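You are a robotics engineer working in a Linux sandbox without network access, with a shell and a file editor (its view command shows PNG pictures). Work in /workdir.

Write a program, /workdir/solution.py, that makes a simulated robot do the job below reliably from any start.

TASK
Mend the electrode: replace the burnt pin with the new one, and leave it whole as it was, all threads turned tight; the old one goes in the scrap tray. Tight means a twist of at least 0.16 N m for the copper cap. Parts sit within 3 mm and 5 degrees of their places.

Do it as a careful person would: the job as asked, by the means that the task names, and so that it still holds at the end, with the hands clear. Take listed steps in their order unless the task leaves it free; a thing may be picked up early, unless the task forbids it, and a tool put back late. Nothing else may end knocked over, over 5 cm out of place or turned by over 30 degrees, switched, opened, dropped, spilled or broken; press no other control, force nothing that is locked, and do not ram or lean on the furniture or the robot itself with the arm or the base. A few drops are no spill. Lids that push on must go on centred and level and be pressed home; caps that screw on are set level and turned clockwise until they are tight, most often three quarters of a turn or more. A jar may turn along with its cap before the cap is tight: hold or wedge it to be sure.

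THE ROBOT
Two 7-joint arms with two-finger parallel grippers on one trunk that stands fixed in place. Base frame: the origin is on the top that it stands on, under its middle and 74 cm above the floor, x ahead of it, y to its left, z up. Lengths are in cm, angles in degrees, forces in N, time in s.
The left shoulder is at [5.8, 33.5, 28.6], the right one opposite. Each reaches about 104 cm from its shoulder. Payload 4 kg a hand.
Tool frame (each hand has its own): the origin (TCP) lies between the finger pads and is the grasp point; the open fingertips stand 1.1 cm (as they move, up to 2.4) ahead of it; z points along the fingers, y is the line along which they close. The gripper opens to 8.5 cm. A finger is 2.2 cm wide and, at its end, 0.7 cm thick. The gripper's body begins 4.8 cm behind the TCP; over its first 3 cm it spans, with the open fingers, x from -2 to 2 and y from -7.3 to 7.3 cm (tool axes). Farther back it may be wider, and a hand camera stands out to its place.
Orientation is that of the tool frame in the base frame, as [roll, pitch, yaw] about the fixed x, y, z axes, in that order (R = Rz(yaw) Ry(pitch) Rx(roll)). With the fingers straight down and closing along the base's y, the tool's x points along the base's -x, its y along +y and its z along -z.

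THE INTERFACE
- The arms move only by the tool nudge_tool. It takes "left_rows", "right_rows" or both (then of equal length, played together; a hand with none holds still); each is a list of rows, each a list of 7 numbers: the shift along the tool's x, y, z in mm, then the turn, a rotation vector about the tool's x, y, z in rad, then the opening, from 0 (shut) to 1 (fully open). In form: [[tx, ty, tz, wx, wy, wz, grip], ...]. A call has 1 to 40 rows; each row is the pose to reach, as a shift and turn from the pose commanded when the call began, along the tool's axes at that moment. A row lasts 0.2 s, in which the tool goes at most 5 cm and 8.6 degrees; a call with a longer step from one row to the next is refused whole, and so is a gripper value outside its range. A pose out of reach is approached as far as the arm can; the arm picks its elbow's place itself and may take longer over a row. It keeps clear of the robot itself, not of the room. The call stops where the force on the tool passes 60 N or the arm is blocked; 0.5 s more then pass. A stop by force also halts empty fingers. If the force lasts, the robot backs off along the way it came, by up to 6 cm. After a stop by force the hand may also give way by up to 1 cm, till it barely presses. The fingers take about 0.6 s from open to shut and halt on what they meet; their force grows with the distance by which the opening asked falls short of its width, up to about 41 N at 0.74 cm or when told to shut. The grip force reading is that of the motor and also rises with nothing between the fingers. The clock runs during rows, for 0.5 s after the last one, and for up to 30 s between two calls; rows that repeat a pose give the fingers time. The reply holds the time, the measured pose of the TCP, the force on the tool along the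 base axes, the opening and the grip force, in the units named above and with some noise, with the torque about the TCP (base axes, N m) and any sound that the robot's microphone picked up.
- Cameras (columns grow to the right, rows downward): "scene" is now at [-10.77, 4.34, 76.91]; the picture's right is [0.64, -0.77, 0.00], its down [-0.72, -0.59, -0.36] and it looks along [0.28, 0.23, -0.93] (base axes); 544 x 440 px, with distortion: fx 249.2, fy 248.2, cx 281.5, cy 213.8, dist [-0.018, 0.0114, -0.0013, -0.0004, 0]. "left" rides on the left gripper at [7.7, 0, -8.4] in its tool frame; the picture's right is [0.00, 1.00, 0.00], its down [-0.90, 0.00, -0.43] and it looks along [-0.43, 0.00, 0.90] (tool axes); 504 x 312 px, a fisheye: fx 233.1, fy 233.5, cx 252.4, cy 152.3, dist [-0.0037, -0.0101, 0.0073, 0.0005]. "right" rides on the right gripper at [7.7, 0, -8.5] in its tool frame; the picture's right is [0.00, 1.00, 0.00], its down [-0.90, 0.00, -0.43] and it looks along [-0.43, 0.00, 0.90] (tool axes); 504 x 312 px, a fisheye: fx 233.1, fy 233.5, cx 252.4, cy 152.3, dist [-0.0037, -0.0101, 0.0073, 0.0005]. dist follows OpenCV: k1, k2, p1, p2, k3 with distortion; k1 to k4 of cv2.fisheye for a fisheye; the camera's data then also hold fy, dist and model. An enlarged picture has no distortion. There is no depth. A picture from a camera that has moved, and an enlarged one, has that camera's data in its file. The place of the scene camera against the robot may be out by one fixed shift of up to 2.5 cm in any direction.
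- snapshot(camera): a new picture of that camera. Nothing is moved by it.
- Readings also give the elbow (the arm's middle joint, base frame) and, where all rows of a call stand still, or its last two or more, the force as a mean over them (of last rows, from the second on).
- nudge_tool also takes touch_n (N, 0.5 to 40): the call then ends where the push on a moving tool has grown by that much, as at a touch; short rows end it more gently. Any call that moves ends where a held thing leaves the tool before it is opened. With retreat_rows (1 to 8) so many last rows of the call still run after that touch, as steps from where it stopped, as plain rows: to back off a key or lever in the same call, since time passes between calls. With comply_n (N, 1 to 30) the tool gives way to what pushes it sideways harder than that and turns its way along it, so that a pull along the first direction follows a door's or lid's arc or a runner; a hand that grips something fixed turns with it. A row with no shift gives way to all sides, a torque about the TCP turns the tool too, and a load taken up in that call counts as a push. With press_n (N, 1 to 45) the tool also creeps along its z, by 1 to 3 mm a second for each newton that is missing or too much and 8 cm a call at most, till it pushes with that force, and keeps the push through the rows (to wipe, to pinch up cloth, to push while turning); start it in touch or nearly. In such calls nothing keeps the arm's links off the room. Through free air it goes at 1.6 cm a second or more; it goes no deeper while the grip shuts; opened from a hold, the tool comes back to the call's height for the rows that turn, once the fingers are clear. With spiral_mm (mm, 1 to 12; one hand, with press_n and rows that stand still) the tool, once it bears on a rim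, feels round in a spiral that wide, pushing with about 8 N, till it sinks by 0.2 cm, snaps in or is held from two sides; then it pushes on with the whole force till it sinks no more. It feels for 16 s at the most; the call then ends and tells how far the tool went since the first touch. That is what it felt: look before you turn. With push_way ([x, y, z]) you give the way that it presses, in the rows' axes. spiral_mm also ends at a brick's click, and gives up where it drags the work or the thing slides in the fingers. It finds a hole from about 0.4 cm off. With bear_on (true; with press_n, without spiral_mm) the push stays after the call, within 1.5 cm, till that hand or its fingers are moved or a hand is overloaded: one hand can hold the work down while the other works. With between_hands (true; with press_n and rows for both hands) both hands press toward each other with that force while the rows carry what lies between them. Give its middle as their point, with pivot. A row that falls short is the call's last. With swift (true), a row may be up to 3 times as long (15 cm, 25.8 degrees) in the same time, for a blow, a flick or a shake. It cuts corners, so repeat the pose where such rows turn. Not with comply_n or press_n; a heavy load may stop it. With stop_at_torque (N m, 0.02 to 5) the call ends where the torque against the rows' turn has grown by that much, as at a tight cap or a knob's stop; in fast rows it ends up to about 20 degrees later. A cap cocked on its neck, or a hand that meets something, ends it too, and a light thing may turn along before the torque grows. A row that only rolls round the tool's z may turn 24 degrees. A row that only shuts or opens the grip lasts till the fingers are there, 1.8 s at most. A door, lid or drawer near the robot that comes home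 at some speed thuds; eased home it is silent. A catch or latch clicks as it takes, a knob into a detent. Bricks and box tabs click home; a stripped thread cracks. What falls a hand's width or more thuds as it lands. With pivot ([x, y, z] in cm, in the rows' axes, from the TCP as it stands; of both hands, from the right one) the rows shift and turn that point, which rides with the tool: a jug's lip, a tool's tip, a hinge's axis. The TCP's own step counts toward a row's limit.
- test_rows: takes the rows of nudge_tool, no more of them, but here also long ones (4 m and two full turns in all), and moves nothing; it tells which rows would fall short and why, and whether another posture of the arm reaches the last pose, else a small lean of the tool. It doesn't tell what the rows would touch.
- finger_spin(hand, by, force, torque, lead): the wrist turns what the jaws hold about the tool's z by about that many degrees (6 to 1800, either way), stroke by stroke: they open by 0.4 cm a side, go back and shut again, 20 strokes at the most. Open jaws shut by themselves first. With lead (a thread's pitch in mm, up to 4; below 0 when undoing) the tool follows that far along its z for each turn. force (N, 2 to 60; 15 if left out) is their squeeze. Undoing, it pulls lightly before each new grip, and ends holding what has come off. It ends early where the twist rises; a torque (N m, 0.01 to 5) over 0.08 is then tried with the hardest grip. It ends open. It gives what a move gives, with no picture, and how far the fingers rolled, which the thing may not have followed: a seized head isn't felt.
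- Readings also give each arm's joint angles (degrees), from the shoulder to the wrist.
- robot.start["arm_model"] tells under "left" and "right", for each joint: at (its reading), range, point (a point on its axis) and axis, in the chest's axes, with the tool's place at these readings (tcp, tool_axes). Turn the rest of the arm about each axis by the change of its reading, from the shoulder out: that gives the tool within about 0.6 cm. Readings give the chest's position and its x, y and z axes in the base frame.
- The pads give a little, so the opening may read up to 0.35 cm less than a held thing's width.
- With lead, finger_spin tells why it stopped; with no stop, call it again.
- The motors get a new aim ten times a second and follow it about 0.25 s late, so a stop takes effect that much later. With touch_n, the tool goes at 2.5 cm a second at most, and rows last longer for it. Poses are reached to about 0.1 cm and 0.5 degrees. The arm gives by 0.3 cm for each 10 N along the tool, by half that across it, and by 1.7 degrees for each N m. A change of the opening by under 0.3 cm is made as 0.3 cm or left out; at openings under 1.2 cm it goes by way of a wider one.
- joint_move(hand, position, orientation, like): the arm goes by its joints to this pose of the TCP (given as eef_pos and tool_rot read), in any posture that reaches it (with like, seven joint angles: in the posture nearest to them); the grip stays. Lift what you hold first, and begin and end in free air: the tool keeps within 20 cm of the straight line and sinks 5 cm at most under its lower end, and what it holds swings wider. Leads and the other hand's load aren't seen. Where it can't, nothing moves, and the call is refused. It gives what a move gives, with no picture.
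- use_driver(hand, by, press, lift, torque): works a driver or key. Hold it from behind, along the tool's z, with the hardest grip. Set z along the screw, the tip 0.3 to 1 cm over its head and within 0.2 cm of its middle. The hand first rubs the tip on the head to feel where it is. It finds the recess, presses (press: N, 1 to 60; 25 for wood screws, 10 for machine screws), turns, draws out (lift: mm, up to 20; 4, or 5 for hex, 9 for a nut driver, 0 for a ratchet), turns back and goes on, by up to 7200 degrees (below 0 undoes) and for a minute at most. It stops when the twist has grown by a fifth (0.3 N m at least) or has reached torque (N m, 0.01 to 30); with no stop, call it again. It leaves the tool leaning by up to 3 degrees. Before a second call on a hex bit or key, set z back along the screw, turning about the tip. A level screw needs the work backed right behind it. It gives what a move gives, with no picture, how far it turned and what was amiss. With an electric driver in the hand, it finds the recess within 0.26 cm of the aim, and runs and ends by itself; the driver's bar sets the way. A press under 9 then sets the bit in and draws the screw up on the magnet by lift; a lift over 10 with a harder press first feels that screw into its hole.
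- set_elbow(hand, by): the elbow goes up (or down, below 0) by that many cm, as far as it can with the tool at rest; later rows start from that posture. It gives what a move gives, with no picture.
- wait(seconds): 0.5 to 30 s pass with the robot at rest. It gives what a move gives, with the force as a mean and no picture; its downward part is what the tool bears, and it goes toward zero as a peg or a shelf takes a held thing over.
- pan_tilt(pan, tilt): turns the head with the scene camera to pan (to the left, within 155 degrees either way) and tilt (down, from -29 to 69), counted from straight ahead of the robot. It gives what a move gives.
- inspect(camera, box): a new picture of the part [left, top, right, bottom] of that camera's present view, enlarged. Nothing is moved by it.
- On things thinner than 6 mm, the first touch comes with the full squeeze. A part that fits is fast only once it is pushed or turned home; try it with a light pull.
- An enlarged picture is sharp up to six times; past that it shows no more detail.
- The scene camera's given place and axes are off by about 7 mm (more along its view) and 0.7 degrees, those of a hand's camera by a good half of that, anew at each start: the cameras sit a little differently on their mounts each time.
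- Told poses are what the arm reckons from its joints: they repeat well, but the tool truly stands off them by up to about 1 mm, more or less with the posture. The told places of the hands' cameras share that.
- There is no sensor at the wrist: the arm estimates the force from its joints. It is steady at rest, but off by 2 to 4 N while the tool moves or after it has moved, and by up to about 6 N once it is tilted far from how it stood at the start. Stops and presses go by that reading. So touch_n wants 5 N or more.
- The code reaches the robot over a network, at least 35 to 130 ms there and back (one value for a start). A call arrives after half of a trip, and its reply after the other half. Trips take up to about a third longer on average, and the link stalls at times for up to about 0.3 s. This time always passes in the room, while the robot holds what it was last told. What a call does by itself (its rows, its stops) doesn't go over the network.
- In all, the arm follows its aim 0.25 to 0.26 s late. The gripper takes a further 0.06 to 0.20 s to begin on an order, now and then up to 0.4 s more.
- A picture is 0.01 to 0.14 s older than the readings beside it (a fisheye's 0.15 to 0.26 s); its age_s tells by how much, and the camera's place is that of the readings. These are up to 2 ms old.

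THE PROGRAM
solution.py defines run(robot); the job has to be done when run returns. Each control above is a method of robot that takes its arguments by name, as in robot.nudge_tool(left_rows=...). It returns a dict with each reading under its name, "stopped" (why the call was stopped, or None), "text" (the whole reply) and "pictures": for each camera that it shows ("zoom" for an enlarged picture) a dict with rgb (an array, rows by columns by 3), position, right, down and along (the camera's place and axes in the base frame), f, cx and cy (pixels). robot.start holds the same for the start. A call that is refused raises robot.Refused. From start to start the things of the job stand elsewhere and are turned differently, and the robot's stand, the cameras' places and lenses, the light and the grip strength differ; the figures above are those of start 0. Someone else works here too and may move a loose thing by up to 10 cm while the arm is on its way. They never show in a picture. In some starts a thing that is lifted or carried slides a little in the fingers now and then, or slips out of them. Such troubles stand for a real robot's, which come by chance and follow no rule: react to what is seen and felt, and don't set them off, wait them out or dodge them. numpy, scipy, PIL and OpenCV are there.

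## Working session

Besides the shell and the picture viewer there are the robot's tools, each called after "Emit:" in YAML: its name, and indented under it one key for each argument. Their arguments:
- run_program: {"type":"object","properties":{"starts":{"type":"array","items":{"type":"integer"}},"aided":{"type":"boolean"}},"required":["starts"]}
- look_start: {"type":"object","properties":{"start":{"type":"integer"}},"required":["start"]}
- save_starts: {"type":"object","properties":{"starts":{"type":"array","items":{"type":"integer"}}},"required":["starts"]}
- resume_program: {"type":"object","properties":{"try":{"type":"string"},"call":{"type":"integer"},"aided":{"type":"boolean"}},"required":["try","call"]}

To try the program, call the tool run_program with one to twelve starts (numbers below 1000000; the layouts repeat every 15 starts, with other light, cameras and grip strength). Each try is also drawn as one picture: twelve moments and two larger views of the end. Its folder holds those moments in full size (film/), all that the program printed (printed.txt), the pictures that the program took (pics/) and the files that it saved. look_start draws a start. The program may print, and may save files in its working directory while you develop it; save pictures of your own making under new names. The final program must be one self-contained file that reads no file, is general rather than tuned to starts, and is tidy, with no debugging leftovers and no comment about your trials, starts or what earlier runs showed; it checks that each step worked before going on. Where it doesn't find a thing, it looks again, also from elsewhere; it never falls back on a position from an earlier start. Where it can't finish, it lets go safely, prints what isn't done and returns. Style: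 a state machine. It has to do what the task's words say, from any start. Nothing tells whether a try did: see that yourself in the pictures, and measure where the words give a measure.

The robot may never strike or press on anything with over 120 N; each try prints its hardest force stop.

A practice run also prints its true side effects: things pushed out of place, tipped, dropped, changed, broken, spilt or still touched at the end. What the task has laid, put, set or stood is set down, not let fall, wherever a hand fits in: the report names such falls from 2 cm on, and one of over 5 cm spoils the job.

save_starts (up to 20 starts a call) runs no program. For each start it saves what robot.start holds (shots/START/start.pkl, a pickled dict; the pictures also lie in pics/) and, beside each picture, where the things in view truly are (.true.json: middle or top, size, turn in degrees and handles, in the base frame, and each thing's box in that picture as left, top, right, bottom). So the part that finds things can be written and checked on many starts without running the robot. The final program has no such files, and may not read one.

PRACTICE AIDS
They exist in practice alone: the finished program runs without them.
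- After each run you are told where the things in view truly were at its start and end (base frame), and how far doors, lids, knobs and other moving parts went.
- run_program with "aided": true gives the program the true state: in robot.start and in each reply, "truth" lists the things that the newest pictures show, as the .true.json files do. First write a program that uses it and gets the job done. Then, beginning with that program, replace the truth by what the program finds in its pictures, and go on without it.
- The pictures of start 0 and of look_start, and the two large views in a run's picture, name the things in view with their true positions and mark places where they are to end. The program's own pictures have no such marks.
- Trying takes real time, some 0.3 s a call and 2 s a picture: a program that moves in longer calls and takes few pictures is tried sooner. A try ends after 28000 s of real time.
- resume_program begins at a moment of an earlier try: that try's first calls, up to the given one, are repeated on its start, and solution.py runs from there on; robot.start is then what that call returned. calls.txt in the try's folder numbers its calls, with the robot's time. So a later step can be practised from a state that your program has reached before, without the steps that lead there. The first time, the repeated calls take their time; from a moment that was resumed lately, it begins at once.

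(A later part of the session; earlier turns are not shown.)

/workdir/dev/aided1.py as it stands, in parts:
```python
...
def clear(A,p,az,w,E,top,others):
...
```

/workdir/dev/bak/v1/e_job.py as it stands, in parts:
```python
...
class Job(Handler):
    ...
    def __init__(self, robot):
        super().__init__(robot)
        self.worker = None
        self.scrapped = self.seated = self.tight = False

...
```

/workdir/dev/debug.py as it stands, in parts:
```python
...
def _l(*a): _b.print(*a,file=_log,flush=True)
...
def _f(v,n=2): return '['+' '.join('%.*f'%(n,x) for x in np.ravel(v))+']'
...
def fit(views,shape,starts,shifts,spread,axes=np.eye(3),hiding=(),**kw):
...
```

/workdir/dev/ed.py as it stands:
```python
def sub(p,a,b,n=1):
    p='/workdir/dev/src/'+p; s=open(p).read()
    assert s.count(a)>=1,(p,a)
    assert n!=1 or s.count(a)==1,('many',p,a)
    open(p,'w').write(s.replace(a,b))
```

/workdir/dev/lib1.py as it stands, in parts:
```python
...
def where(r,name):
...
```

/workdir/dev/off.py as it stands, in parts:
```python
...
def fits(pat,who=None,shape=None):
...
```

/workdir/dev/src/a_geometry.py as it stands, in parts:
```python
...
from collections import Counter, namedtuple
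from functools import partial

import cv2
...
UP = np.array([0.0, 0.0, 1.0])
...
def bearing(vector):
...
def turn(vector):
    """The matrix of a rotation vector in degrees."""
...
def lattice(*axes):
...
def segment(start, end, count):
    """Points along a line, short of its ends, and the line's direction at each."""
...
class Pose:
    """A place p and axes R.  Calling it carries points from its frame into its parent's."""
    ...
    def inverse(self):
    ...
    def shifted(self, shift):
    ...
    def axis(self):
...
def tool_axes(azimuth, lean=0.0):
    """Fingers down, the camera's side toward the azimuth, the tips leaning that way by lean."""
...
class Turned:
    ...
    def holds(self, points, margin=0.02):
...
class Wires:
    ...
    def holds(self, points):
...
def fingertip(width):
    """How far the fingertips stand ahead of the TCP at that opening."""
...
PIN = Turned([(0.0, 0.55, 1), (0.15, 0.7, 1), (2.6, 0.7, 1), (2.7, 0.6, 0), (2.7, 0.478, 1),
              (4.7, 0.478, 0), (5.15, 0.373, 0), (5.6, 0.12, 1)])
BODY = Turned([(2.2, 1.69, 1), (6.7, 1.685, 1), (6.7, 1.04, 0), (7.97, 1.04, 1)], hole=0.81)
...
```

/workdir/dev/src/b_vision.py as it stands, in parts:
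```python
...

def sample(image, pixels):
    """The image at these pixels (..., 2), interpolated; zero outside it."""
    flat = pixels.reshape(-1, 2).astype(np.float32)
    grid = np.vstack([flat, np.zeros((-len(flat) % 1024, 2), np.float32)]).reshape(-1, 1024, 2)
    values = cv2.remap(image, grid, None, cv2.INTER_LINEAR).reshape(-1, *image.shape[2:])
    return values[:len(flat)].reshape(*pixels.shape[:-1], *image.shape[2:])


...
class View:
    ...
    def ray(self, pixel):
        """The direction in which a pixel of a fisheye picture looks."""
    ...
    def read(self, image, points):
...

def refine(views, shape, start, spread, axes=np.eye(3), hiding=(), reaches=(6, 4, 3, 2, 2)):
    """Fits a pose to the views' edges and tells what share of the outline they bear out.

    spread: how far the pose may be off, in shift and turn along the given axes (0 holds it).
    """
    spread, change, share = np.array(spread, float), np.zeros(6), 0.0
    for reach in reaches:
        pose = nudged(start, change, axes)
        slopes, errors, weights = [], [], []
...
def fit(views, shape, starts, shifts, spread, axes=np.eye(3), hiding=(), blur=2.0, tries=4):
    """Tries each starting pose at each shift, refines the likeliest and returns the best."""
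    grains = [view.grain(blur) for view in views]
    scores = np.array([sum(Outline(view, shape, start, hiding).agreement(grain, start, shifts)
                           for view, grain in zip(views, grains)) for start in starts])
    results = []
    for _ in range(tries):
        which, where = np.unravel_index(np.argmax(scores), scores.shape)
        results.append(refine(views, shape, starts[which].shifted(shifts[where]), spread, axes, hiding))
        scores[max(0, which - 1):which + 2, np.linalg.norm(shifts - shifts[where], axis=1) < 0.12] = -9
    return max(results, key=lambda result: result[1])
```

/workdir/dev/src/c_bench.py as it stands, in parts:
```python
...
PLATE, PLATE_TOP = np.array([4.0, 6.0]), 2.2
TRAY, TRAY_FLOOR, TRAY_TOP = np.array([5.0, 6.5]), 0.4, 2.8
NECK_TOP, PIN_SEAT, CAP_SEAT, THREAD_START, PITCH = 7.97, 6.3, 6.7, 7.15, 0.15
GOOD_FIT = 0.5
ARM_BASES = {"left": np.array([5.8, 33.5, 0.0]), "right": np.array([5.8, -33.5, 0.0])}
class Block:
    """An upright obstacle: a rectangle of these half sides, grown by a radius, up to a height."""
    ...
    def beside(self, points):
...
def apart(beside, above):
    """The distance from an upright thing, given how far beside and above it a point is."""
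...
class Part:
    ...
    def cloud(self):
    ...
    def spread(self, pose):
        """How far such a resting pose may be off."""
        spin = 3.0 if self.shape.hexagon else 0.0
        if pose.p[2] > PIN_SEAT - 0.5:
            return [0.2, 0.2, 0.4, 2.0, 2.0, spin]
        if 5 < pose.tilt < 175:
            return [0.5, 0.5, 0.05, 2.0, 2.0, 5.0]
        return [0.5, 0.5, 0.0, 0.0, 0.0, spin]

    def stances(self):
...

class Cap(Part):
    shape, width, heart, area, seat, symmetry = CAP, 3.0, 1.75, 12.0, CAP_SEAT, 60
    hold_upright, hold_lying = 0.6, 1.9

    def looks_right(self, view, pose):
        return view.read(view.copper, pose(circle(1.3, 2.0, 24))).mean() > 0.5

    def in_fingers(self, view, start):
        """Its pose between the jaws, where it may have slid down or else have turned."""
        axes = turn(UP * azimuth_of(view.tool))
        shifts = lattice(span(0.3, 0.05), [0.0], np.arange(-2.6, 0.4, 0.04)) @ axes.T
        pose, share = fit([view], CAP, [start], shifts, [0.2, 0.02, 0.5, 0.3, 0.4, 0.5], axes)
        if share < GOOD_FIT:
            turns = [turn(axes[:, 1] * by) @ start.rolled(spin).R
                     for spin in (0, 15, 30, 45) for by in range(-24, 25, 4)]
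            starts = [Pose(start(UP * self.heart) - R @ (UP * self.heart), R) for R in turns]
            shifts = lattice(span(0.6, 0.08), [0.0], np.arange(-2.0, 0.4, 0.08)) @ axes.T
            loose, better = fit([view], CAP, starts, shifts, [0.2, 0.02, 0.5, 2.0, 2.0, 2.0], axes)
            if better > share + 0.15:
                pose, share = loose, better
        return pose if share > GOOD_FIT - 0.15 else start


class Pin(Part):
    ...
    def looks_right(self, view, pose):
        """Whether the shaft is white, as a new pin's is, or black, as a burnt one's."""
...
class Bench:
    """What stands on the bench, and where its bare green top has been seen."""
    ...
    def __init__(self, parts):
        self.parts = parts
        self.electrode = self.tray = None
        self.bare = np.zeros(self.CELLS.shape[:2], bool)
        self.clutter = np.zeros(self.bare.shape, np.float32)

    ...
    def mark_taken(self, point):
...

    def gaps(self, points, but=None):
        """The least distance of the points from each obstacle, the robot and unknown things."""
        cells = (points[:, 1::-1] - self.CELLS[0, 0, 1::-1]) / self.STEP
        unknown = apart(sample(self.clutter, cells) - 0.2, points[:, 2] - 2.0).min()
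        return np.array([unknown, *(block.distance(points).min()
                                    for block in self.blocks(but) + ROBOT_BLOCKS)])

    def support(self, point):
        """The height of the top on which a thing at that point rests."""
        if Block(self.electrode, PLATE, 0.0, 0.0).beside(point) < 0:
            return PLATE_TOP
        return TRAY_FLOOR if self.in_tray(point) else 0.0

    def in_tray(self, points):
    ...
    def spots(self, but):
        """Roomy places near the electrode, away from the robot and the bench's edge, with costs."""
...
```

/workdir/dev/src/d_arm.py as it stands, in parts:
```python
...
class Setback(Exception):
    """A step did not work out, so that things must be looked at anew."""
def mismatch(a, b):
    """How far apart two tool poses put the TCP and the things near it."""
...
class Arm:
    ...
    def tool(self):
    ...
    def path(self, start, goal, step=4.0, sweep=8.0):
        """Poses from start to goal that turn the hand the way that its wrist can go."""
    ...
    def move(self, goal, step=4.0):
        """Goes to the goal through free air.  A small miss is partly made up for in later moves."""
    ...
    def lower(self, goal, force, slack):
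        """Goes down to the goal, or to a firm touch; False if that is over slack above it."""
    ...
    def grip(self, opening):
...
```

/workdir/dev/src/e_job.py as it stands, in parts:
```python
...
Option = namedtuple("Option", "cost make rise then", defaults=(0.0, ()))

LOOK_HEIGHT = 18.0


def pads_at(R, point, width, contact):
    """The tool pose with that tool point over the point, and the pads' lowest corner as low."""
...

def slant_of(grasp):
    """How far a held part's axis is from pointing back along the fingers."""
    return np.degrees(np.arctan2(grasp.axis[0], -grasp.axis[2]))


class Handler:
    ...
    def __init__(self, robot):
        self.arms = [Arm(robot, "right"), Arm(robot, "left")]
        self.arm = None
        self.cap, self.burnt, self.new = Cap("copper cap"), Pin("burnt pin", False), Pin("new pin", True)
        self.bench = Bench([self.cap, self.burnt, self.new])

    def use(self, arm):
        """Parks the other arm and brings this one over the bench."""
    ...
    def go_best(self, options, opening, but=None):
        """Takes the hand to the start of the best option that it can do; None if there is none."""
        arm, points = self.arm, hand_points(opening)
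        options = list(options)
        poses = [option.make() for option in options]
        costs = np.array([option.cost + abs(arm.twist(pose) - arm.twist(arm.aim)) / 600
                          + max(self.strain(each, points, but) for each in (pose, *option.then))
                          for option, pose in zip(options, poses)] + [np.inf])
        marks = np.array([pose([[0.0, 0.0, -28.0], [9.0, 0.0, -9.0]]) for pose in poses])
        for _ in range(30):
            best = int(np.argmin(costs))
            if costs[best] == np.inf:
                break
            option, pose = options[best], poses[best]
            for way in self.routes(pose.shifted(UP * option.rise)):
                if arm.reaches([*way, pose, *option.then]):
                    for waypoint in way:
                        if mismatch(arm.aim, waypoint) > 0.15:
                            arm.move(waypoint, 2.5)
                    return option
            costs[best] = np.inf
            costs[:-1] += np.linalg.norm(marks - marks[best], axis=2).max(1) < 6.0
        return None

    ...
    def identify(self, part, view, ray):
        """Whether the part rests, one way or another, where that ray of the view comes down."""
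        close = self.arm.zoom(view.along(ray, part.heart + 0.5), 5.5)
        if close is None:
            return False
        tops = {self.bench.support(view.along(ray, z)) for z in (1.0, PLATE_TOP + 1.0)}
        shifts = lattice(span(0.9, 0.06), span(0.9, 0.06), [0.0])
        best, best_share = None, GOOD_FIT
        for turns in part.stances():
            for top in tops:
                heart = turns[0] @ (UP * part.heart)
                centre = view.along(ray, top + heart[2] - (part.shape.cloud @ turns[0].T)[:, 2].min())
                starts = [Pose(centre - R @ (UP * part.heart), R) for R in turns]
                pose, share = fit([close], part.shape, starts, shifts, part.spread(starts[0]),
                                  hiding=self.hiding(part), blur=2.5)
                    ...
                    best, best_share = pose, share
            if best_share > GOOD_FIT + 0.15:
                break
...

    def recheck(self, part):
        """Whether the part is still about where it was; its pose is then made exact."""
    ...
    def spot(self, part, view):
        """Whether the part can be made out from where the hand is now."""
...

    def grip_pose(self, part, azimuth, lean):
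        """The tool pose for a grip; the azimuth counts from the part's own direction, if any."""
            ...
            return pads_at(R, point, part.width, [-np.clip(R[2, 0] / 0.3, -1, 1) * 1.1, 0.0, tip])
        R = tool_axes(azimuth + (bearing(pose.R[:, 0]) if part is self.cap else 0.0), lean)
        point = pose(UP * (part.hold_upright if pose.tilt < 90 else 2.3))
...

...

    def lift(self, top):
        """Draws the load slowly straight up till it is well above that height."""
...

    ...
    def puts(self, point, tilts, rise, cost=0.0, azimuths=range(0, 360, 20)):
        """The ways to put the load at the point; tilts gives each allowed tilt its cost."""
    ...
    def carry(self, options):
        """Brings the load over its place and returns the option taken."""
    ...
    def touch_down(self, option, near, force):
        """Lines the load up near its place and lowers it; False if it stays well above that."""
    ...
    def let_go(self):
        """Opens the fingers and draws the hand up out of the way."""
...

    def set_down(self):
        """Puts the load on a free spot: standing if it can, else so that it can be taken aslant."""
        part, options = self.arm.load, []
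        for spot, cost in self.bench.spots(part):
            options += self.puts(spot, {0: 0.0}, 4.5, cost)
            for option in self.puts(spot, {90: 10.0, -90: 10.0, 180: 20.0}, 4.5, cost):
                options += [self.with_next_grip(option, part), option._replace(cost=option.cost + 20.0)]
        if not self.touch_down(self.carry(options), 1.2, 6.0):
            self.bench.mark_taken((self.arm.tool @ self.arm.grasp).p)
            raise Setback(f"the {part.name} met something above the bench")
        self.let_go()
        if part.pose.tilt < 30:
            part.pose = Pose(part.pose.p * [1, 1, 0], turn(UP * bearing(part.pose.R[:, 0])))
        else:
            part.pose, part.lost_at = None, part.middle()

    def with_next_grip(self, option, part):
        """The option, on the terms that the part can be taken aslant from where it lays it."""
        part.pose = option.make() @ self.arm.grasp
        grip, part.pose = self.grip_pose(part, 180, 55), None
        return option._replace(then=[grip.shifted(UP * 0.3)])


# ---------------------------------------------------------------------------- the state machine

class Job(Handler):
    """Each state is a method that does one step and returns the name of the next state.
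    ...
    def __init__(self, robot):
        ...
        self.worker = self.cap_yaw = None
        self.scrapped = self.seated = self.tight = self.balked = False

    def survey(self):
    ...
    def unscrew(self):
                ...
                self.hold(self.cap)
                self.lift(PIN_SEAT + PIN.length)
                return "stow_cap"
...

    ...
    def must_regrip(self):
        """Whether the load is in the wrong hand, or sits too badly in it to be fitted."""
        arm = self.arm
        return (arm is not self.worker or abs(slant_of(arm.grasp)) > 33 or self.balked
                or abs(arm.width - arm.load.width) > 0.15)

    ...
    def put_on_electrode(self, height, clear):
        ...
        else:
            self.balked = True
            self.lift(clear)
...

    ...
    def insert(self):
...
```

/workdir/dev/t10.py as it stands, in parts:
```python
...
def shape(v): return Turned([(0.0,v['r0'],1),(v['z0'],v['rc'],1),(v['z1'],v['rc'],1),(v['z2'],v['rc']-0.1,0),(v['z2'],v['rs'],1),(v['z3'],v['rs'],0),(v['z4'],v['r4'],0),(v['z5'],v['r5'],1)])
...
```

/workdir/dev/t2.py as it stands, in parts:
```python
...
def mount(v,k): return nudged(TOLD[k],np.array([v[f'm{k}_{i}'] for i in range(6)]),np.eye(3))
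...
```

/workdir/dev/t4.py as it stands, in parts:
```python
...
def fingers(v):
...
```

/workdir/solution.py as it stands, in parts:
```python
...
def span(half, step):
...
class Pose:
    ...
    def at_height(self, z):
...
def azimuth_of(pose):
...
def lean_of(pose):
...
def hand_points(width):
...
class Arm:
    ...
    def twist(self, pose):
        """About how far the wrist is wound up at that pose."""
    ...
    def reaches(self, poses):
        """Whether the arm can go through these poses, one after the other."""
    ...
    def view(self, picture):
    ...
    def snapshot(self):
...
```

```bash
cd /workdir/dev; cat > /tmp/e1.py <<'EOF'
import sys; sys.path.insert(0,'/workdir/dev')
from ed import sub
s=open('/workdir/dev/src/e_job.py').read()
a=s.index('    def grip_pose(self, part, azimuth, lean):'); b=s.index('    def lift(self, top):')
new='''    def grip_pose(self, part, azimuth, lean, aside=(0.0, 0.0, 0.0)):
        """The tool pose for a grip, moved aside; the azimuth counts from the part's own direction."""
        pose = part.pose
        if lies(pose):
            endwise = azimuth % 180 != 0
            width, hold = (part.shape.length, part.shape.length / 2) if endwise else (part.width, part.hold_lying)
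            azimuth += bearing(pose.axis)
            R = tool_axes(azimuth, lean)
            point = pose(UP * hold) - UP * 0.8 * part.shape.radius.max()
            contact = [-np.clip(R[2, 0] / 0.3, -1, 1) * 1.1, 0.0, fingertip(width)]
        else:
            width, azimuth = part.width, azimuth + (bearing(pose.R[:, 0]) if part is self.cap else 0.0)
            R = tool_axes(azimuth, lean)
            point = pose(UP * (part.hold_upright if pose.tilt < 90 else 2.3))
            contact = [0.0, 0.0, fingertip(width) - 1.0]
        return pads_at(R, point + turn(UP * azimuth) @ aside, width, contact)

    def grips(self, part, azimuths, leans, asides):
        """The ways to take the part.  A fallen one is best taken aslant, so that it can be stood up."""
        top, middle = part.cloud()[:, 2].max(), part.middle()
        for azimuth, lean, aside in product(azimuths, leans, asides):
            make = partial(self.grip_pose, part, azimuth, lean, aside)
            pose = make()
            slant = 0.0 if part is self.burnt else abs(slant_of(pose.inverse() @ part.pose))
            sight = self.bench.electrode.inverse()(segment(pose(self.arm.mount.p), middle, 15)[0])
            blind = BODY.holds(sight, -1.0).any() and not self.bench.on_electrode(part.pose)
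            cost = (np.interp(slant, [0, 30, 57, 58, 147, 148], [0.0, 2.0, 3.0, 8.0, 9.0, 16.0])
                    + abs(lean) / 60 + np.linalg.norm(aside) + 1.5 * blind
                    + 3.0 * sum(mismatch(pose, other) < 1.0 for other in self.failed_grips))
            rise = max(top + 1.5 - pose(UP * fingertip(part.width))[2], 3.0) + 1.0
            yield Option(cost, make, rise, [pose.shifted(UP * 9.0)])

    def approach(self, part):
        """Brings the open hand over the part and returns the grip chosen; None if none fits.

        Where the plain grips have no room, it tries askew ones, and last the part's two ends.
        These serve only to carry it to a free spot.
        """
        fallen, across, along = lies(part.pose), part.width + 1.7, part.shape.length + 1.7
        asides = lattice([0.0, -0.6, 0.6], [0.0, -0.4, 0.4], np.arange(0.0, part.width - 0.9, 0.9))
        kinds = [(across, range(0, 360, 180 if fallen else part.symmetry), LEANS, asides[:1]),
                 (across, range(0, 360, 180 if fallen else 15), (0, -25, 25), asides),
                 (along, (90, 270) if fallen else (), (0, -25, 25), asides)]
        for kind, (opening, *ways) in enumerate(kinds):
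            self.arm.grip(opening)
            option = self.go_best(self.grips(part, *ways), opening, part)
            if option:
                self.makeshift = kind > 0
                return option
        return None

    def hold(self, part):
        """Takes note that the shut fingers hold the part, centred and squared between them."""
        arm = self.arm
        grasp = arm.tool.inverse() @ part.pose
        if not held_endwise(grasp):
            spin = 30.0 if arm.width > part.width + 0.25 else 0.0
            R = turn([0.0, -slant_of(grasp), 0.0]) @ np.diag([1.0, -1.0, -1.0]) @ turn(UP * spin)
            grasp = Pose(grasp.p * [1, 0, 1], R)
        arm.load, arm.grasp, part.pose = part, grasp, None

    def pick_up(self, part):
        """Takes the part from where it was just seen; False if this arm can't get at it."""
        arm, option = self.arm, self.approach(part)
        if option is None:
            return False
        on_electrode = self.bench.on_electrode(part.pose)
        self.failed_grips.append(option.make())
        if not on_electrode and not self.recheck(part):
            raise Setback(f"the {part.name} is no longer where it was")
        arm.move(option.make().shifted(UP * (option.rise - 1.0)), 1.5)
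        if not arm.lower(option.make(), 8.0, 0.25):
            raise Setback(f"the hand met something on its way down to the {part.name}")
        if not on_electrode and not self.recheck(part):
            raise Setback(f"the {part.name} is no longer where it was")
        if mismatch(arm.tool, option.make()) > 0.12:
            arm.move(option.make(), 0.3)
        arm.grip(0.0)
        if not part.width - 0.25 < arm.width < np.ptp(part.cloud() @ arm.tool.R[:, 1]) + 0.6:
            raise Setback(f"the fingers missed the {part.name}")
        self.failed_grips.clear()
        self.hold(part)
        self.lift(NECK_TOP if on_electrode and part is not self.cap else PIN_TOP if on_electrode else 2.0)
        return True

'''
s=s[:a]+new+s[b:]
a=s.index('    def set_down(self):'); b=s.index('# ---------------------------------------------------------------------------- the state')
new='''    def set_down(self):
        """Puts the load on a free spot: standing if it can, else so that it can be taken aslant."""
        part, tilts = self.arm.load, {0: 0.0, 90: 10.0, -90: 10.0, 180: 20.0}
        options = [each for spot, cost in self.bench.spots(part)
                   for option in self.puts(spot, tilts, 4.5, cost) for each in self.with_next_grip(option)]
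        if not self.touch_down(self.carry(options), 1.2, 6.0):
            self.bench.mark_taken((self.arm.tool @ self.arm.grasp).p)
            raise Setback(f"the {part.name} met something above the bench")
        self.let_go()
        if part.pose.tilt < 30:
            part.pose = Pose(part.pose.p * [1, 1, 0], turn(UP * bearing(part.pose.R[:, 0])))
        else:
            part.pose, part.lost_at = None, part.middle()

    def with_next_grip(self, option):
        """The option; if the load ends up fallen, at a high cost unless it can then be taken aslant."""
        part = copy(self.arm.load)
        part.pose = option.make() @ self.arm.grasp
        if part.pose.tilt < 30:
            return [option]
        return [option._replace(then=[self.grip_pose(part, 180, 55, UP * 0.3)]),
                option._replace(cost=option.cost + 20.0)]


'''
s=s[:a]+new+s[b:]
open('/workdir/dev/src/e_job.py','w').write(s)
sub('e_job.py','''def slant_of(grasp):
    """How far a held part's axis is from pointing back along the fingers."""
    return np.degrees(np.arctan2(grasp.axis[0], -grasp.axis[2]))
''','''def lies(pose):
    return 30 < pose.tilt < 150


def held_endwise(grasp):
    return abs(grasp.axis[1]) > 0.7


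def slant_of(grasp):
    """How far a held part's top (if held endwise, its upper side) is from facing the hand."""
    up = grasp.R[:, 1] if held_endwise(grasp) else grasp.axis
    return np.degrees(np.arctan2(up[0], -up[2]))
''')
sub('e_job.py','LOOK_HEIGHT = 18.0\n','LOOK_HEIGHT = 18.0\nLEANS = (0, -15, 15, -30, 30, -45, 45, 55)\n')
sub('e_job.py','''        self.bench = Bench([self.cap, self.burnt, self.new])
''','''        self.bench = Bench([self.cap, self.burnt, self.new])
        self.failed_grips, self.makeshift = [], False
''')
sub('e_job.py','''            costs[best] = np.inf
            costs[:-1] += np.linalg.norm(marks - marks[best], axis=2).max(1) < 6.0
''','''            unlike = np.linalg.norm(marks - marks[best], axis=2).max(1)
            costs[:-1] += np.where(unlike < 1.5, np.inf, unlike < 6.0)
''')
sub('e_job.py','self.scrapped = self.seated = self.tight = self.balked = False','self.scrapped = self.seated = self.tight = False')
sub('e_job.py','or self.balked','or self.makeshift')
sub('e_job.py','''            self.balked = False
''','')
sub('e_job.py','self.balked = True','self.makeshift = True')
sub('e_job.py','PIN_SEAT + PIN.length','PIN_TOP',2)
sub('e_job.py','''(bearing(pose.R[:, 0]) if part is self.cap else 0.0)''','''(bearing(pose.R[:, 0]) if part.shape.hexagon else 0.0)''')
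sub('c_bench.py','''NECK_TOP, PIN_SEAT, CAP_SEAT, THREAD_START, PITCH = 7.97, 6.3, 6.7, 7.15, 0.15
''','''NECK_TOP, PIN_SEAT, PIN_TOP, STAND_TOP = 7.97, 6.3, 11.9, 1.6
CAP_SEAT, THREAD_START, PITCH = 6.7, 7.15, 0.15
''')
sub('a_geometry.py','''from functools import partial
''','''from copy import copy
from functools import partial
from itertools import product
''')
# stances
sub('c_bench.py','''        if 5 < pose.tilt < 175:
            return [0.5, 0.5, 0.05, 2.0, 2.0, 5.0]
        return [0.5, 0.5, 0.0, 0.0, 0.0, spin]
''','''        if not 1 < pose.tilt < 179:
            return [0.5, 0.5, 0.0, 0.0, 0.0, spin]
        if abs(pose.tilt - 90) < 2:
            return [0.5, 0.5, 0.05, 2.0, 2.0, 5.0]
        return [0.5, 0.5, 0.3, 8.0, 8.0, 8.0]
''')
EOF
python /tmp/e1.py; grep -n "stances" src/*.py
```

```text
src/c_bench.py:72:    def stances(self):
src/e_job.py:166:        for turns in part.stances():
src/e_job.py:198:        starts = [Pose(seat, R) for R in part.stances()[0]]
src/e_job.py:454:        starts = [Pose(self.cap.pose.p, R) for R in self.cap.stances()[0]]
```

```bash
cd /workdir/dev; cat > /tmp/e2.py <<'EOF'
import sys; sys.path.insert(0,'/workdir/dev')
from ed import sub
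s=open('/workdir/dev/src/c_bench.py').read()
a=s.index('    def stances(self):'); b=s.index('class Cap(Part)')
s=s[:a]+'''    def spins(self):
        return [turn(UP * yaw) for yaw in range(0, 60 if self.shape.hexagon else 1, 5)]

    def stances(self):
        """The ways it can rest, each as its turns and their coarseness: standing, lying, propped."""
        yield self.spins(), 2.5
        yield [turn(UP * yaw) @ turn([90.0, 0.0, 0.0]) for yaw in range(0, 360, 4)], 2.5
        if self.shape.hexagon:
            yield [spin @ turn([180.0, 0.0, 0.0]) for spin in self.spins()], 2.5
        yield [turn(UP * yaw) @ turn([tilt, 0.0, 0.0]) for tilt in range(15, 180, 15) if tilt != 90
               for yaw in range(0, 360, 12)], 5.0

    def resting(self, R, view, ray, top):
        """Its pose when so turned on a top of that height, with its copper along the view's ray."""
        heart = R @ (UP * self.heart)
        return Pose(view.along(ray, top + heart[2] - (self.shape.cloud @ R[2]).min()) - heart, R)


'''+s[b:]
open('/workdir/dev/src/c_bench.py','w').write(s)
sub('c_bench.py','''    def support(self, point):
        """The height of the top on which a thing at that point rests."""
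        if Block(self.electrode, PLATE, 0.0, 0.0).beside(point) < 0:
            return PLATE_TOP
        return TRAY_FLOOR if self.in_tray(point) else 0.0
''','''    def supports(self, point):
        """The heights of the tops on which a thing at that point may rest."""
        if Block(self.electrode, PLATE, 0.0, 0.0).beside(point) < 0:
            return [PLATE_TOP]
        if self.in_tray(point):
            return [TRAY_FLOOR]
        return [0.0, STAND_TOP] if self.cluttered(point[None]) > 0.0 else [0.0]
''')
sub('c_bench.py','''    def gaps(self, points, but=None):
        """The least distance of the points from each obstacle, the robot and unknown things."""
        cells = (points[:, 1::-1] - self.CELLS[0, 0, 1::-1]) / self.STEP
        unknown = apart(sample(self.clutter, cells) - 0.2, points[:, 2] - 2.0).min()
''','''    def room(self, points):
        """How far the points are from any place where something unknown may stand."""
        return sample(self.clearance, (points[:, 1::-1] - self.CELLS[0, 0, 1::-1]) / self.STEP) - 0.2

    def gaps(self, points, but=None):
        """The least distance of the points from unknown things, each obstacle and the robot."""
        unknown = apart(self.room(points), points[:, 2] - STAND_TOP - 0.2).min()
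''')
sub('c_bench.py','if self.cluttered(point[None]) > 0.0','if self.room(point[None]) < 0.0')
sub('c_bench.py','self.clutter','self.clearance',9)
s=open('/workdir/dev/src/e_job.py').read()
a=s.index('        tops = {self.bench.support('); b=s.index('            if best_share > GOOD_FIT + 0.15')
s=s[:a]+'''        tops = {top for z in (1.0, PLATE_TOP + 1.0) for top in self.bench.supports(view.along(ray, z))}
        best, best_share = None, GOOD_FIT
        for turns, blur in part.stances():
            shifts = lattice(span(0.9, blur / 40), span(0.9, blur / 40), [0.0])
            for top in tops:
                starts = [part.resting(R, view, ray, top) for R in turns]
                pose, share = fit([close], part.shape, starts, shifts, part.spread(starts[0]),
                                  hiding=self.hiding(part), blur=blur)
                if share > best_share and part.looks_right(close, pose):
                    best, best_share = pose, share
'''+s[b:]
s=s.replace('part.stances()[0]','part.spins()').replace('self.cap.stances()[0]','self.cap.spins()')
open('/workdir/dev/src/e_job.py','w').write(s)
sub('b_vision.py','''    results = []
    for _ in range(tries):''','''    results, reaches = [], (14, 10) * (blur > 4) + REACHES
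    for _ in range(tries):''')
sub('b_vision.py','''        results.append(refine(views, shape, starts[which].shifted(shifts[where]), spread, axes, hiding))
''','''        start = starts[which].shifted(shifts[where])
        results.append(refine(views, shape, start, spread, axes, hiding, reaches))
''')
sub('b_vision.py','reaches=(6, 4, 3, 2, 2)):','reaches=REACHES):')
sub('b_vision.py','def sample(image','REACHES = (6, 4, 3, 2, 2)\n\n\ndef sample(image')
EOF
python /tmp/e2.py; grep -n "clearance" src/*.py
cat > drop.py <<'EOF'


# ---- development only: lets parts fall on purpose to exercise the recovery
import random as _rnd
DROPS = dict(cap=4, burnt=0, new=0)
_rng=_rnd.Random()
Job.MAX_VISITS=40
def _drop(self):
    arm=self.arm; part=arm.load; E=self.bench.electrode.p
    while True:
        off=np.array([_rng.uniform(-4,7),_rng.uniform(-10,12),0])
        if np.linalg.norm(off)>2.0: break
    arm.move(arm.aim.at_height(max(arm.aim.p[2],19.0)))
    for _ in range(20):
        goal=Pose(E+off+UP*_rng.uniform(15,17),tool_axes(_rng.uniform(-180,180),_rng.uniform(-10,45)))
        if abs(arm.twist(goal))<120 and arm.reaches([goal.at_height(19),goal]) and self.bench.gaps(goal(hand_points(3))).min()>1: break
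    arm.move(goal.at_height(19)); arm.move(goal)
    _l('PRINT DROP',part.name,_f(goal.p),'az %.0f lean %.0f'%(azimuth_of(goal),lean_of(goal)))
    part.lost_at=(arm.tool@arm.grasp).p; arm.load=None
    arm.grip(arm.width+1.5); arm.reply=arm.robot.wait(seconds=3.0); arm.grip(0.0)
    r=arm.robot.snapshot(camera='scene')
    for t in r.get('truth') or []:
        if t['name'] in ('pin','burnt pin','copper cap'): _l('PRINT   truth',t['name'],t['centre'],t['tilt'])
    raise Setback('dropped')
def _patch(state,key,cond=lambda s:True):
    f=getattr(Job,state)
    def g(self):
        if DROPS[key]>0 and cond(self): DROPS[key]-=1; _drop(self)
        return f(self)
    setattr(Job,state,g)
_patch('put_cap','cap',lambda s:not s.must_regrip())
_patch('insert','new',lambda s:not s.must_regrip())
_patch('scrap','burnt')
if not DROPS['burnt'] and not DROPS['new']:
    Job.stow_cap=lambda self:'put_cap'
    Job.take_burnt=lambda self:'finish'
    Job.tighten=lambda self:'finish'
EOF
cat > mk.sh <<'EOF'
#!/bin/bash
cd /workdir/dev
if [ "$1" = final ]; then cat src/[a-e]_*.py > ../solution.py
elif [ "$1" = drop ]; then (cat src/[a-e]_*.py debug.py; sed "s/^DROPS = .*/DROPS = dict(cap=$2, burnt=$3, new=$4)/" drop.py) > ../solution.py
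else cat src/[a-e]_*.py debug.py > ../solution.py; fi
python -c "compile(open('../solution.py').read(),'s','exec')"; wc -l ../solution.py
EOF
./mk.sh drop 4 0 0; python names.py
```

```text
src/c_bench.py:150:        self.clearance = np.zeros(self.bare.shape, np.float32)
src/c_bench.py:158:        self.clearance = self.STEP * cv2.distanceTransform(known.astype(np.uint8), cv2.DIST_L2, 5)
src/c_bench.py:180:        return sample(self.clearance, (points[:, 1::-1] - self.CELLS[0, 0, 1::-1]) / self.STEP) - 0.2
src/c_bench.py:210:        edge = self.STEP * cv2.distanceTransform((self.clearance < 4.0).astype(np.uint8), cv2.DIST_L2, 5)
1696 ../solution.py
undefined {}
unused []
attr? []
```

Emit:
run_program:
  starts: [2,4,5,13]
  aided: true

```text
start 2: the program ran to its end; ended at 1730 s after 1600 calls; force stops 0; side effects: le cap on the floor; picture: runs/026_start2/film.png
truly, at the start (base frame, cm): pin middle [19.6, 3.3, 2.8], turned -126.0 degrees; copper cap middle [14.5, 8.0, 8.5], turned 90.0 degrees; burnt pin middle [14.5, 8.0, 9.1], turned 90.0 degrees; scrap top [15.5, -8.0, 0.4], turned 90.0 degrees; scrap tray middle [15.5, -8.0, 1.4], turned 90.0 degrees; pin stand middle [16.5, 23.0, 0.8], turned 90.0 degrees
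truly, at the end (base frame, cm): pin middle [19.6, 3.3, 2.8], turned -126.0 degrees; copper cap middle [-26.6, 23.8, -72.5], turned 169.0 degrees; burnt pin middle [14.5, 8.0, 9.1], turned 90.0 degrees; scrap top [15.5, -8.0, 0.4], turned 90.0 degrees; pin stand middle [16.5, 23.0, 0.8], turned 90.0 degrees; scrap tray middle [15.5, -8.0, 1.4], turned 90.0 degrees
put_cap: dropped
put_cap: dropped
take_cap: the copper cap is nowhere to be seen
take_cap: the copper cap is nowhere to be seen
take_cap: the copper cap is nowhere to be seen
take_cap: the copper cap is nowhere to be seen
take_cap: the copper cap is nowhere to be seen
take_cap: the copper cap is nowhere to be seen
take_cap: the copper cap is nowhere to be seen
take_cap: the copper cap is nowhere to be seen
take_cap: the copper cap is nowhere to be seen
take_cap: the copper cap is nowhere to be seen
take_cap: the copper cap is nowhere to be seen
take_cap: the copper cap is nowhere to be seen
take_cap: the copper cap is nowhere to be seen
take_cap: the copper cap is nowhere to be seen
take_cap: the copper cap is nowhere to be seen
take_cap: the copper cap is nowhere to be seen
take_cap: the copper cap is nowhere to be seen
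take_cap: the copper cap is nowhere to be seen
take_cap: the copper cap is nowhere to be seen
take_cap: the copper cap is nowhere to be seen
take_cap: the copper cap is nowhere to be seen
take_cap: the copper cap is nowhere to be seen
take_cap: the copper cap is nowhere to be seen
take_cap: the copper cap is nowhere to be seen
take_cap: the copper cap is nowhere to be seen
take_cap: the copper cap is nowhere to be seen
take_cap: the copper cap is nowhere to be seen
take_cap: the copper cap is nowhere to be seen
take_cap: the copper cap is nowhere to be seen
take_cap: the copper cap is nowhere to be seen
take_cap: the copper cap is nowhere to be seen
take_cap: the copper cap is nowhere to be seen
take_cap: the copper cap is nowhere to be seen
take_cap: the copper cap is nowhere to be seen
take_cap: the copper cap is nowhere to be seen
take_cap: the copper cap is nowhere to be seen
take_cap: the copper cap is nowhere to be seen
take_cap: the copper cap is nowhere to be seen
take_cap: the copper cap is nowhere to be seen
take_cap: the copper cap is nowhere to be seen
take_cap: the copper cap is nowhere to be seen
Not finished: the burnt pin is not in the scrap tray; the new pin is not in the electrode; the cap is not scre

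start 4: the program ran to its end; ended at 2588 s after 966 calls; force stops 0; side effects: none; picture: runs/026_start4/film.png
truly, at the start (base frame, cm): pin middle [22.0, 20.7, 2.8], turned -50.0 degrees; copper cap middle [14.5, 18.0, 8.5], turned 90.0 degrees; burnt pin middle [14.5, 18.0, 9.1], turned 90.0 degrees; scrap top [15.5, 2.0, 0.4], turned 90.0 degrees; scrap tray middle [15.5, 2.0, 1.4], turned 90.0 degrees; pin stand middle [16.5, 33.0, 0.8], turned 90.0 degrees
truly, at the end (base frame, cm): pin middle [23.9, 24.0, 0.7], turned -30.0 degrees; copper cap middle [6.0, 1.9, 1.8], turned -179.0 degrees; burnt pin middle [14.5, 18.0, 9.1], turned 90.0 degrees; scrap top [15.5, 2.0, 0.4], turned 90.0 degrees; scrap tray middle [15.5, 2.0, 1.4], turned 90.0 degrees; sample box right lid wing middle [19.8, -60.9, 0.2], turned to 0.0 degrees (shut 90.0, open 0.0); sample box right back ear middle [20.7, -68.5, 0.2], turned to 0.0 degrees (shut 90.0, open 0.0); sample box right side middle [20.8, -76.2, 0.2], turned to 0.0 degrees (shut 90.0, open 0.0); welded offcut middle [19.5, -46.0, 1.1], turned 96.0 degrees; sample box lid middle [10.5, -61.1, 0.2], turned to -0.0 degrees (shut 90.0, open 0.0); sample box back wall middle [10.5, -68.4, 0.2], turned to -0.0 degrees (shut 90.0, open 0.0); electrode leaflet middle [-15.8, 26.8, 13.3], turned 85.0 degrees; sample box lid flap middle [10.5, -54.3, 0.2], turned to 0.0 degrees (shut 90.0, open 0.0); pin stand middle [16.5, 33.0, 0.8], turned 90.0 degrees; red puck middle [11.5, -46.0, 1.0], turned 90.0 degrees; sample box right front ear middle [20.7, -84.0, 0.2], turned to 0.0 degrees (shut 90.0, open 0.0)
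truly, parts that move: sample box lid flap turns from 90 (shut) to 0 (open) degrees: 0 at the start, 0 to 0 on the way, 0 at the end; sample box right back ear turns from 90 (shut) to 0 (open) degrees: 0 at the start, 0 to 0 on the way, 0 at the end; sample box right side turns from 90 (shut) to 0 (open) degrees: 0 at the start, 0 to 0 on the way, 0 at the end; sample box lid turns from 90 (shut) to 0 (open) degrees: -0 at the start, -0 to -0 on the way, -0 at the end; sample box back wall turns from 90 (shut) to 0 (open) degrees: -0 at the start, -0 to -0 on the way, -0 at the end; sample box right front ear turns from 90 (shut) to 0 (open) degrees: 0 at the start, 0 to 0 on the way, 0 at the end; sample box left lid wing turns from 90 (shut) to 0 (open) degrees: 0 at the start, 0 to 0 on the way, 0 at the end; sample box front wall turns from 90 (shut) to 0 (open) degrees: -0 at the start, -0 to -0 on the way, -0 at the end
put_cap: dropped
take_cap: the fingers missed the copper cap
take_cap: the fingers missed the copper cap
put_cap: dropped
take_cap: neither hand can get at the copper cap
take_cap: neither hand can get at the copper cap
take_cap: neither hand can get at the copper cap
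take_cap: neither hand can get at the copper cap
take_cap: neither hand can get at the copper cap
take_cap: neither hand can get at the copper cap
take_cap: neither hand can get at the copper cap
take_cap: neither hand can get at the copper cap
take_cap: neither hand can get at the copper cap
take_cap: neither hand can get at the copper cap
take_cap: neither hand can get at the copper cap
take_cap: neither hand can get at the copper cap
take_cap: neither hand can get at the copper cap
take_cap: neither hand can get at the copper cap
take_cap: neither hand can get at the copper cap
take_cap: neither hand can get at the copper cap
take_cap: neither hand can get at the copper cap
take_cap: neither hand can get at the copper cap
take_cap: neither hand can get at the copper cap
take_cap: neither hand can get at the copper cap
take_cap: neither hand can get at the copper cap
take_cap: neither hand can get at the copper cap
take_cap: neither hand can get at the copper cap
take_cap: neither hand can get at the copper cap
take_cap: neither hand can get at the copper cap
take_cap: neither hand can get at the copper cap
take_cap: neither hand can get at the copper cap
take_cap: neither hand can get at the copper cap
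take_cap: neither hand can get at the copper cap
take_cap: neither hand can get at the copper cap
take_cap: neither hand can get at the copper cap
take_cap: neither hand can get at the copper cap
take_cap: neither hand can get at the copper cap
take_cap: neither hand can get at the copper cap
take_cap: neither hand can get at the copper cap
take_cap: neither hand can get at the copper cap
take_cap: neither hand can get at the copper cap
Not finished: the burnt pin is not in the scrap tray; the new pin is not in the electrode; the cap is not scre

start 5: the program ran to its end; ended at 2129 s after 1090 calls; force stops 0; side effects: none; picture: runs/026_start5/film.png
truly, at the start (base frame, cm): pin middle [14.4, 17.8, 2.8], turned -66.0 degrees; copper cap middle [19.5, 23.0, 8.5], turned 90.0 degrees; burnt pin middle [19.5, 23.0, 9.1], turned 90.0 degrees; scrap top [20.5, 7.0, 0.4], turned 90.0 degrees; pin stand middle [21.5, 38.0, 0.8], turned 90.0 degrees; scrap tray middle [20.5, 7.0, 1.4], turned 90.0 degrees
truly, at the end (base frame, cm): pin middle [14.4, 17.8, 2.8], turned -66.0 degrees; copper cap middle [10.8, 27.0, 1.5], turned -78.0 degrees; burnt pin middle [19.5, 23.0, 9.1], turned 90.0 degrees; scrap top [20.5, 7.0, 0.4], turned 90.0 degrees; pin stand middle [21.5, 38.0, 0.8], turned 90.0 degrees; scrap tray middle [20.5, 7.0, 1.4], turned 90.0 degrees; sample box right back ear middle [25.7, -63.5, 0.2], turned to 0.0 degrees (shut 90.0, open 0.0); electrode leaflet middle [-15.6, 32.9, 13.3], turned 76.0 degrees; sample box right lid wing middle [24.8, -55.9, 0.2], turned to 0.0 degrees (shut 90.0, open 0.0); sample box right side middle [25.8, -71.2, 0.2], turned to 0.0 degrees (shut 90.0, open 0.0); sample box back wall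 middle [15.5, -63.4, 0.2], turned to -0.0 degrees (shut 90.0, open 0.0); sample box lid middle [15.5, -56.1, 0.2], turned to -0.0 degrees (shut 90.0, open 0.0); sample box middle [15.5, -71.2, 0.2], turned 0.0 degrees; sample box right front ear middle [25.7, -79.0, 0.2], turned to 0.0 degrees (shut 90.0, open 0.0); sample box lid flap middle [15.5, -49.3, 0.2], turned to 0.0 degrees (shut 90.0, open 0.0); welded offcut middle [24.5, -41.0, 1.1], turned 96.0 degrees
truly, parts that move: sample box right side turns from 90 (shut) to 0 (open) degrees: 0 at the start, 0 to 0 on the way, 0 at the end; sample box back wall turns from 90 (shut) to 0 (open) degrees: -0 at the start, -0 to -0 on the way, -0 at the end; sample box lid turns from 90 (shut) to 0 (open) degrees: -0 at the start, -0 to -0 on the way, -0 at the end; sample box right front ear turns from 90 (shut) to 0 (open) degrees: 0 at the start, 0 to 0 on the way, 0 at the end; sample box lid flap turns from 90 (shut) to 0 (open) degrees: 0 at the start, 0 to 0 on the way, 0 at the end; sample box front wall turns from 90 (shut) to 0 (open) degrees: -0 at the start, -0 to -0 on the way, -0 at the end; sample box wall top turns from 90 (shut) to 0 (open) degrees: -0 at the start, -0 to -0 on the way, -0 at the end; sample box left lid wing turns from 90 (shut) to 0 (open) degrees: 0 at the start, 0 to 0 on the way, 0 at the end
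put_cap: dropped
take_cap: neither hand can get at the copper cap
take_cap: neither hand can get at the copper cap
take_cap: neither hand can get at the copper cap
take_cap: neither hand can get at the copper cap
take_cap: neither hand can get at the copper cap
take_cap: neither hand can get at the copper cap
take_cap: neither hand can get at the copper cap
take_cap: neither hand can get at the copper cap
take_cap: neither hand can get at the copper cap
take_cap: neither hand can get at the copper cap
take_cap: neither hand can get at the copper cap
take_cap: neither hand can get at the copper cap
take_cap: neither hand can get at the copper cap
take_cap: neither hand can get at the copper cap
take_cap: neither hand can get at the copper cap
take_cap: neither hand can get at the copper cap
take_cap: neither hand can get at the copper cap
take_cap: neither hand can get at the copper cap
take_cap: neither hand can get at the copper cap
take_cap: neither hand can get at the copper cap
take_cap: neither hand can get at the copper cap
take_cap: neither hand can get at the copper cap
take_cap: neither hand can get at the copper cap
take_cap: neither hand can get at the copper cap
take_cap: neither hand can get at the copper cap
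take_cap: neither hand can get at the copper cap
take_cap: neither hand can get at the copper cap
take_cap: neither hand can get at the copper cap
take_cap: neither hand can get at the copper cap
take_cap: neither hand can get at the copper cap
take_cap: neither hand can get at the copper cap
take_cap: neither hand can get at the copper cap
take_cap: neither hand can get at the copper cap
take_cap: neither hand can get at the copper cap
take_cap: neither hand can get at the copper cap
take_cap: neither hand can get at the copper cap
take_cap: neither hand can get at the copper cap
take_cap: neither hand can get at the copper cap
take_cap: neither hand can get at the copper cap
take_cap: neither hand can get at the copper cap
take_cap: neither hand can get at the copper cap
Not finished: the burnt pin is not in the scrap tray; the new pin is not in the electrode; the cap is not scre

start 13: the program ran to its end; ended at 1913 s after 1577 calls; force stops 0; side effects: le cap on the floor; picture: runs/026_start13/film.png
truly, at the start (base frame, cm): pin middle [2.7, 10.7, 2.8], turned -106.0 degrees; copper cap middle [14.5, -2.0, 8.5], turned 90.0 degrees; burnt pin middle [14.5, -2.0, 9.1], turned 90.0 degrees; scrap top [15.5, -18.0, 0.4], turned 90.0 degrees; scrap tray middle [15.5, -18.0, 1.4], turned 90.0 degrees; pin stand middle [16.5, 13.0, 0.8], turned 90.0 degrees
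truly, at the end (base frame, cm): pin middle [2.7, 10.7, 2.8], turned -106.0 degrees; copper cap middle [97.7, 27.9, -72.2], turned 23.0 degrees; burnt pin middle [14.5, -2.0, 9.1], turned 90.0 degrees; scrap top [15.5, -18.0, 0.4], turned 90.0 degrees; pin stand middle [16.5, 13.0, 0.8], turned 90.0 degrees; scrap tray middle [15.5, -18.0, 1.4], turned 90.0 degrees; welded offcut middle [19.5, -66.0, 1.1], turned 96.0 degrees; red puck middle [11.5, -66.0, 1.0], turned 90.0 degrees; sample box right lid wing middle [19.8, -80.9, 0.2], turned to 0.0 degrees (shut 90.0, open 0.0); sample box lid flap middle [10.5, -74.3, 0.2], turned to 0.0 degrees (shut 90.0, open 0.0); sample box lid middle [10.5, -81.1, 0.2], turned to -0.0 degrees (shut 90.0, open 0.0); sample box right back ear middle [20.7, -88.5, 0.2], turned to 0.0 degrees (shut 90.0, open 0.0)
truly, parts that move: sample box right lid wing turns from 90 (shut) to 0 (open) degrees: 0 at the start, 0 to 0 on the way, 0 at the end; sample box lid flap turns from 90 (shut) to 0 (open) degrees: 0 at the start, 0 to 0 on the way, 0 at the end; sample box lid turns from 90 (shut) to 0 (open) degrees: -0 at the start, -0 to -0 on the way, -0 at the end; sample box right back ear turns from 90 (shut) to 0 (open) degrees: 0 at the start, 0 to 0 on the way, 0 at the end
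put_cap: dropped
take_cap: the copper cap is nowhere to be seen
take_cap: the copper cap is nowhere to be seen
take_cap: the copper cap is nowhere to be seen
take_cap: the copper cap is nowhere to be seen
take_cap: the copper cap is nowhere to be seen
take_cap: the copper cap is nowhere to be seen
take_cap: the copper cap is nowhere to be seen
take_cap: the copper cap is nowhere to be seen
take_cap: the copper cap is nowhere to be seen
take_cap: the copper cap is nowhere to be seen
take_cap: the copper cap is nowhere to be seen
take_cap: the copper cap is nowhere to be seen
take_cap: the copper cap is nowhere to be seen
take_cap: the copper cap is nowhere to be seen
take_cap: the copper cap is nowhere to be seen
take_cap: the copper cap is nowhere to be seen
take_cap: the copper cap is nowhere to be seen
take_cap: the copper cap is nowhere to be seen
take_cap: the copper cap is nowhere to be seen
take_cap: the copper cap is nowhere to be seen
take_cap: the copper cap is nowhere to be seen
take_cap: the copper cap is nowhere to be seen
take_cap: the copper cap is nowhere to be seen
take_cap: the copper cap is nowhere to be seen
take_cap: the copper cap is nowhere to be seen
take_cap: the copper cap is nowhere to be seen
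take_cap: the copper cap is nowhere to be seen
take_cap: the copper cap is nowhere to be seen
take_cap: the copper cap is nowhere to be seen
take_cap: the copper cap is nowhere to be seen
take_cap: the copper cap is nowhere to be seen
take_cap: the copper cap is nowhere to be seen
take_cap: the copper cap is nowhere to be seen
take_cap: the copper cap is nowhere to be seen
take_cap: the copper cap is nowhere to be seen
take_cap: the copper cap is nowhere to be seen
take_cap: the copper cap is nowhere to be seen
take_cap: the copper cap is nowhere to be seen
take_cap: the copper cap is nowhere to be seen
take_cap: the copper cap is nowhere to be seen
take_cap: the copper cap is nowhere to be seen
Not finished: the burnt pin is not in the scrap tray; the new pin is not in the electrode; the cap is not scre
```

```bash
cd /workdir; for r in $(grep -l "slipped out" runs/0[12]*/log.txt); do echo == $r; grep -v "^      off\|test every" $r | grep -B7 -m1 "slipped out" | cut -c1-150; grep -A12 -m1 "slipped out" $r >/dev/null; awk '/slipped out/{c=1} c&&/FIT.*identify/{print; n++} n>=3{exit}' $r | tail -1 | cut -c1-140; done
```

```text
== runs/019_start8/log.txt
FIT 21 recheck CAP q0.92 [20.45 -12.04 0.00] tilt 0.0 yaw 80  ERR [-0.05 -0.04 -0.05] tilt 0 copper cap 0.3s
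  186 t272 nudge r[20.55 -11.91 2.78] az80.0 ln0.1 F[-1 2 2] Tz0.06 w4.67 gf0 
  187 t273 nudge r[20.40 -12.09 2.89] az80.0 ln0.1 F[-0 2 1] Tz0.07 w4.74 gf0 
  188 t274 nudge r[20.40 -12.10 2.79] az80.0 ln-0.2 F[-1 2 2] Tz0.09 w4.67 gf0 
  189 t276 nudge r[20.42 -12.08 2.80] az80.0 ln-0.2 F[-1 1 1] Tz0.07 w3.01 gf36 
  190 t278 nudge r[20.42 -12.07 6.44] az80.0 ln-0.1 F[-2 1 0] Tz-0.01 w0.00 gf29 >> stopped in row 8 (right hand): the held thing left the tool
  191 t282 wait r[20.42 -12.08 6.44] az80.0 ln-0.2 F[-2 1 0] Tz-0.01 w0.00 gf29 
PRINT take_cap: the copper cap slipped out of the fingers
FIT 22 identify CAP q0.88 [20.70 -11.72 0.00] tilt 0.0 yaw 18  ERR [-0.00 -0.02 -0.05] tilt 0 copper cap 0.6s
== runs/024_start12/log.txt
  178 t267 nudge r[20.48 -11.53 2.87] az79.6 ln0.2 F[0 2 -0] Tz0.22 w3.00 gf38 
  179 t269 nudge r[20.52 -11.55 6.50] az79.5 ln0.1 F[-0 1 -2] Tz-0.07 w3.00 gf38 
  180 inspect
FIT 22 see_grasp CAP q0.86 [20.48 -11.52 3.59] tilt 0.1 yaw 80 grasp [0.10 0.00 2.92] slant 0.1 ERR [-0.01 -0.02 -0.06] tilt 0 copper cap 0.3s
STATE put_cap
  182 t271 nudge r[20.60 -11.59 14.75] az79.6 ln0.4 F[-1 2 1] Tz-0.02 w0.00 gf30 >> stopped in row 5 (right hand): the held thing left the tool
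  183 t275 wait r[20.59 -11.59 14.74] az79.6 ln0.4 F[-0 2 -0] Tz0.04 w0.00 gf31 
PRINT put_cap: the copper cap slipped out of the fingers
FIT 25 identify CAP q0.79 [15.25 -10.55 3.50] tilt 180.0 yaw 17  ERR [0.05 -0.05 -0.05] tilt 180 copper cap 0.5s
== runs/025_start17/log.txt
  161 t229 nudge r[22.48 12.03 2.86] az160.2 ln0.1 F[0 -1 1] Tz0.07 w2.99 gf37 
  162 t231 nudge r[22.48 12.02 6.47] az160.2 ln0.1 F[-0 0 -1] Tz-0.09 w2.99 gf37 
  163 inspect
FIT 18 in_fingers CAP q0.85 [22.48 12.01 3.59] tilt 0.2 yaw 160 grasp [-0.00 0.00 2.88] slant 0.1 ERR [-0.02 0.00 0.04] tilt 0 copper cap 0.2s
STATE put_cap
  165 t233 nudge r[22.45 12.01 16.80] az160.2 ln0.1 F[1 0 0] Tz-0.23 w0.00 gf30 >> heard: thud | stopped in row 7 (right hand): the held thing left th
  166 t237 wait r[22.45 12.01 16.78] az160.2 ln0.1 F[0 0 1] Tz-0.24 w0.00 gf30 
PRINT put_cap: the copper cap slipped out of the fingers
FIT 20 identify CAP q0.96 [19.45 17.99 1.50] tilt 90.0 yaw 39  ERR [-0.04 -0.07 0.00] tilt 90 copper cap 2.5s
```

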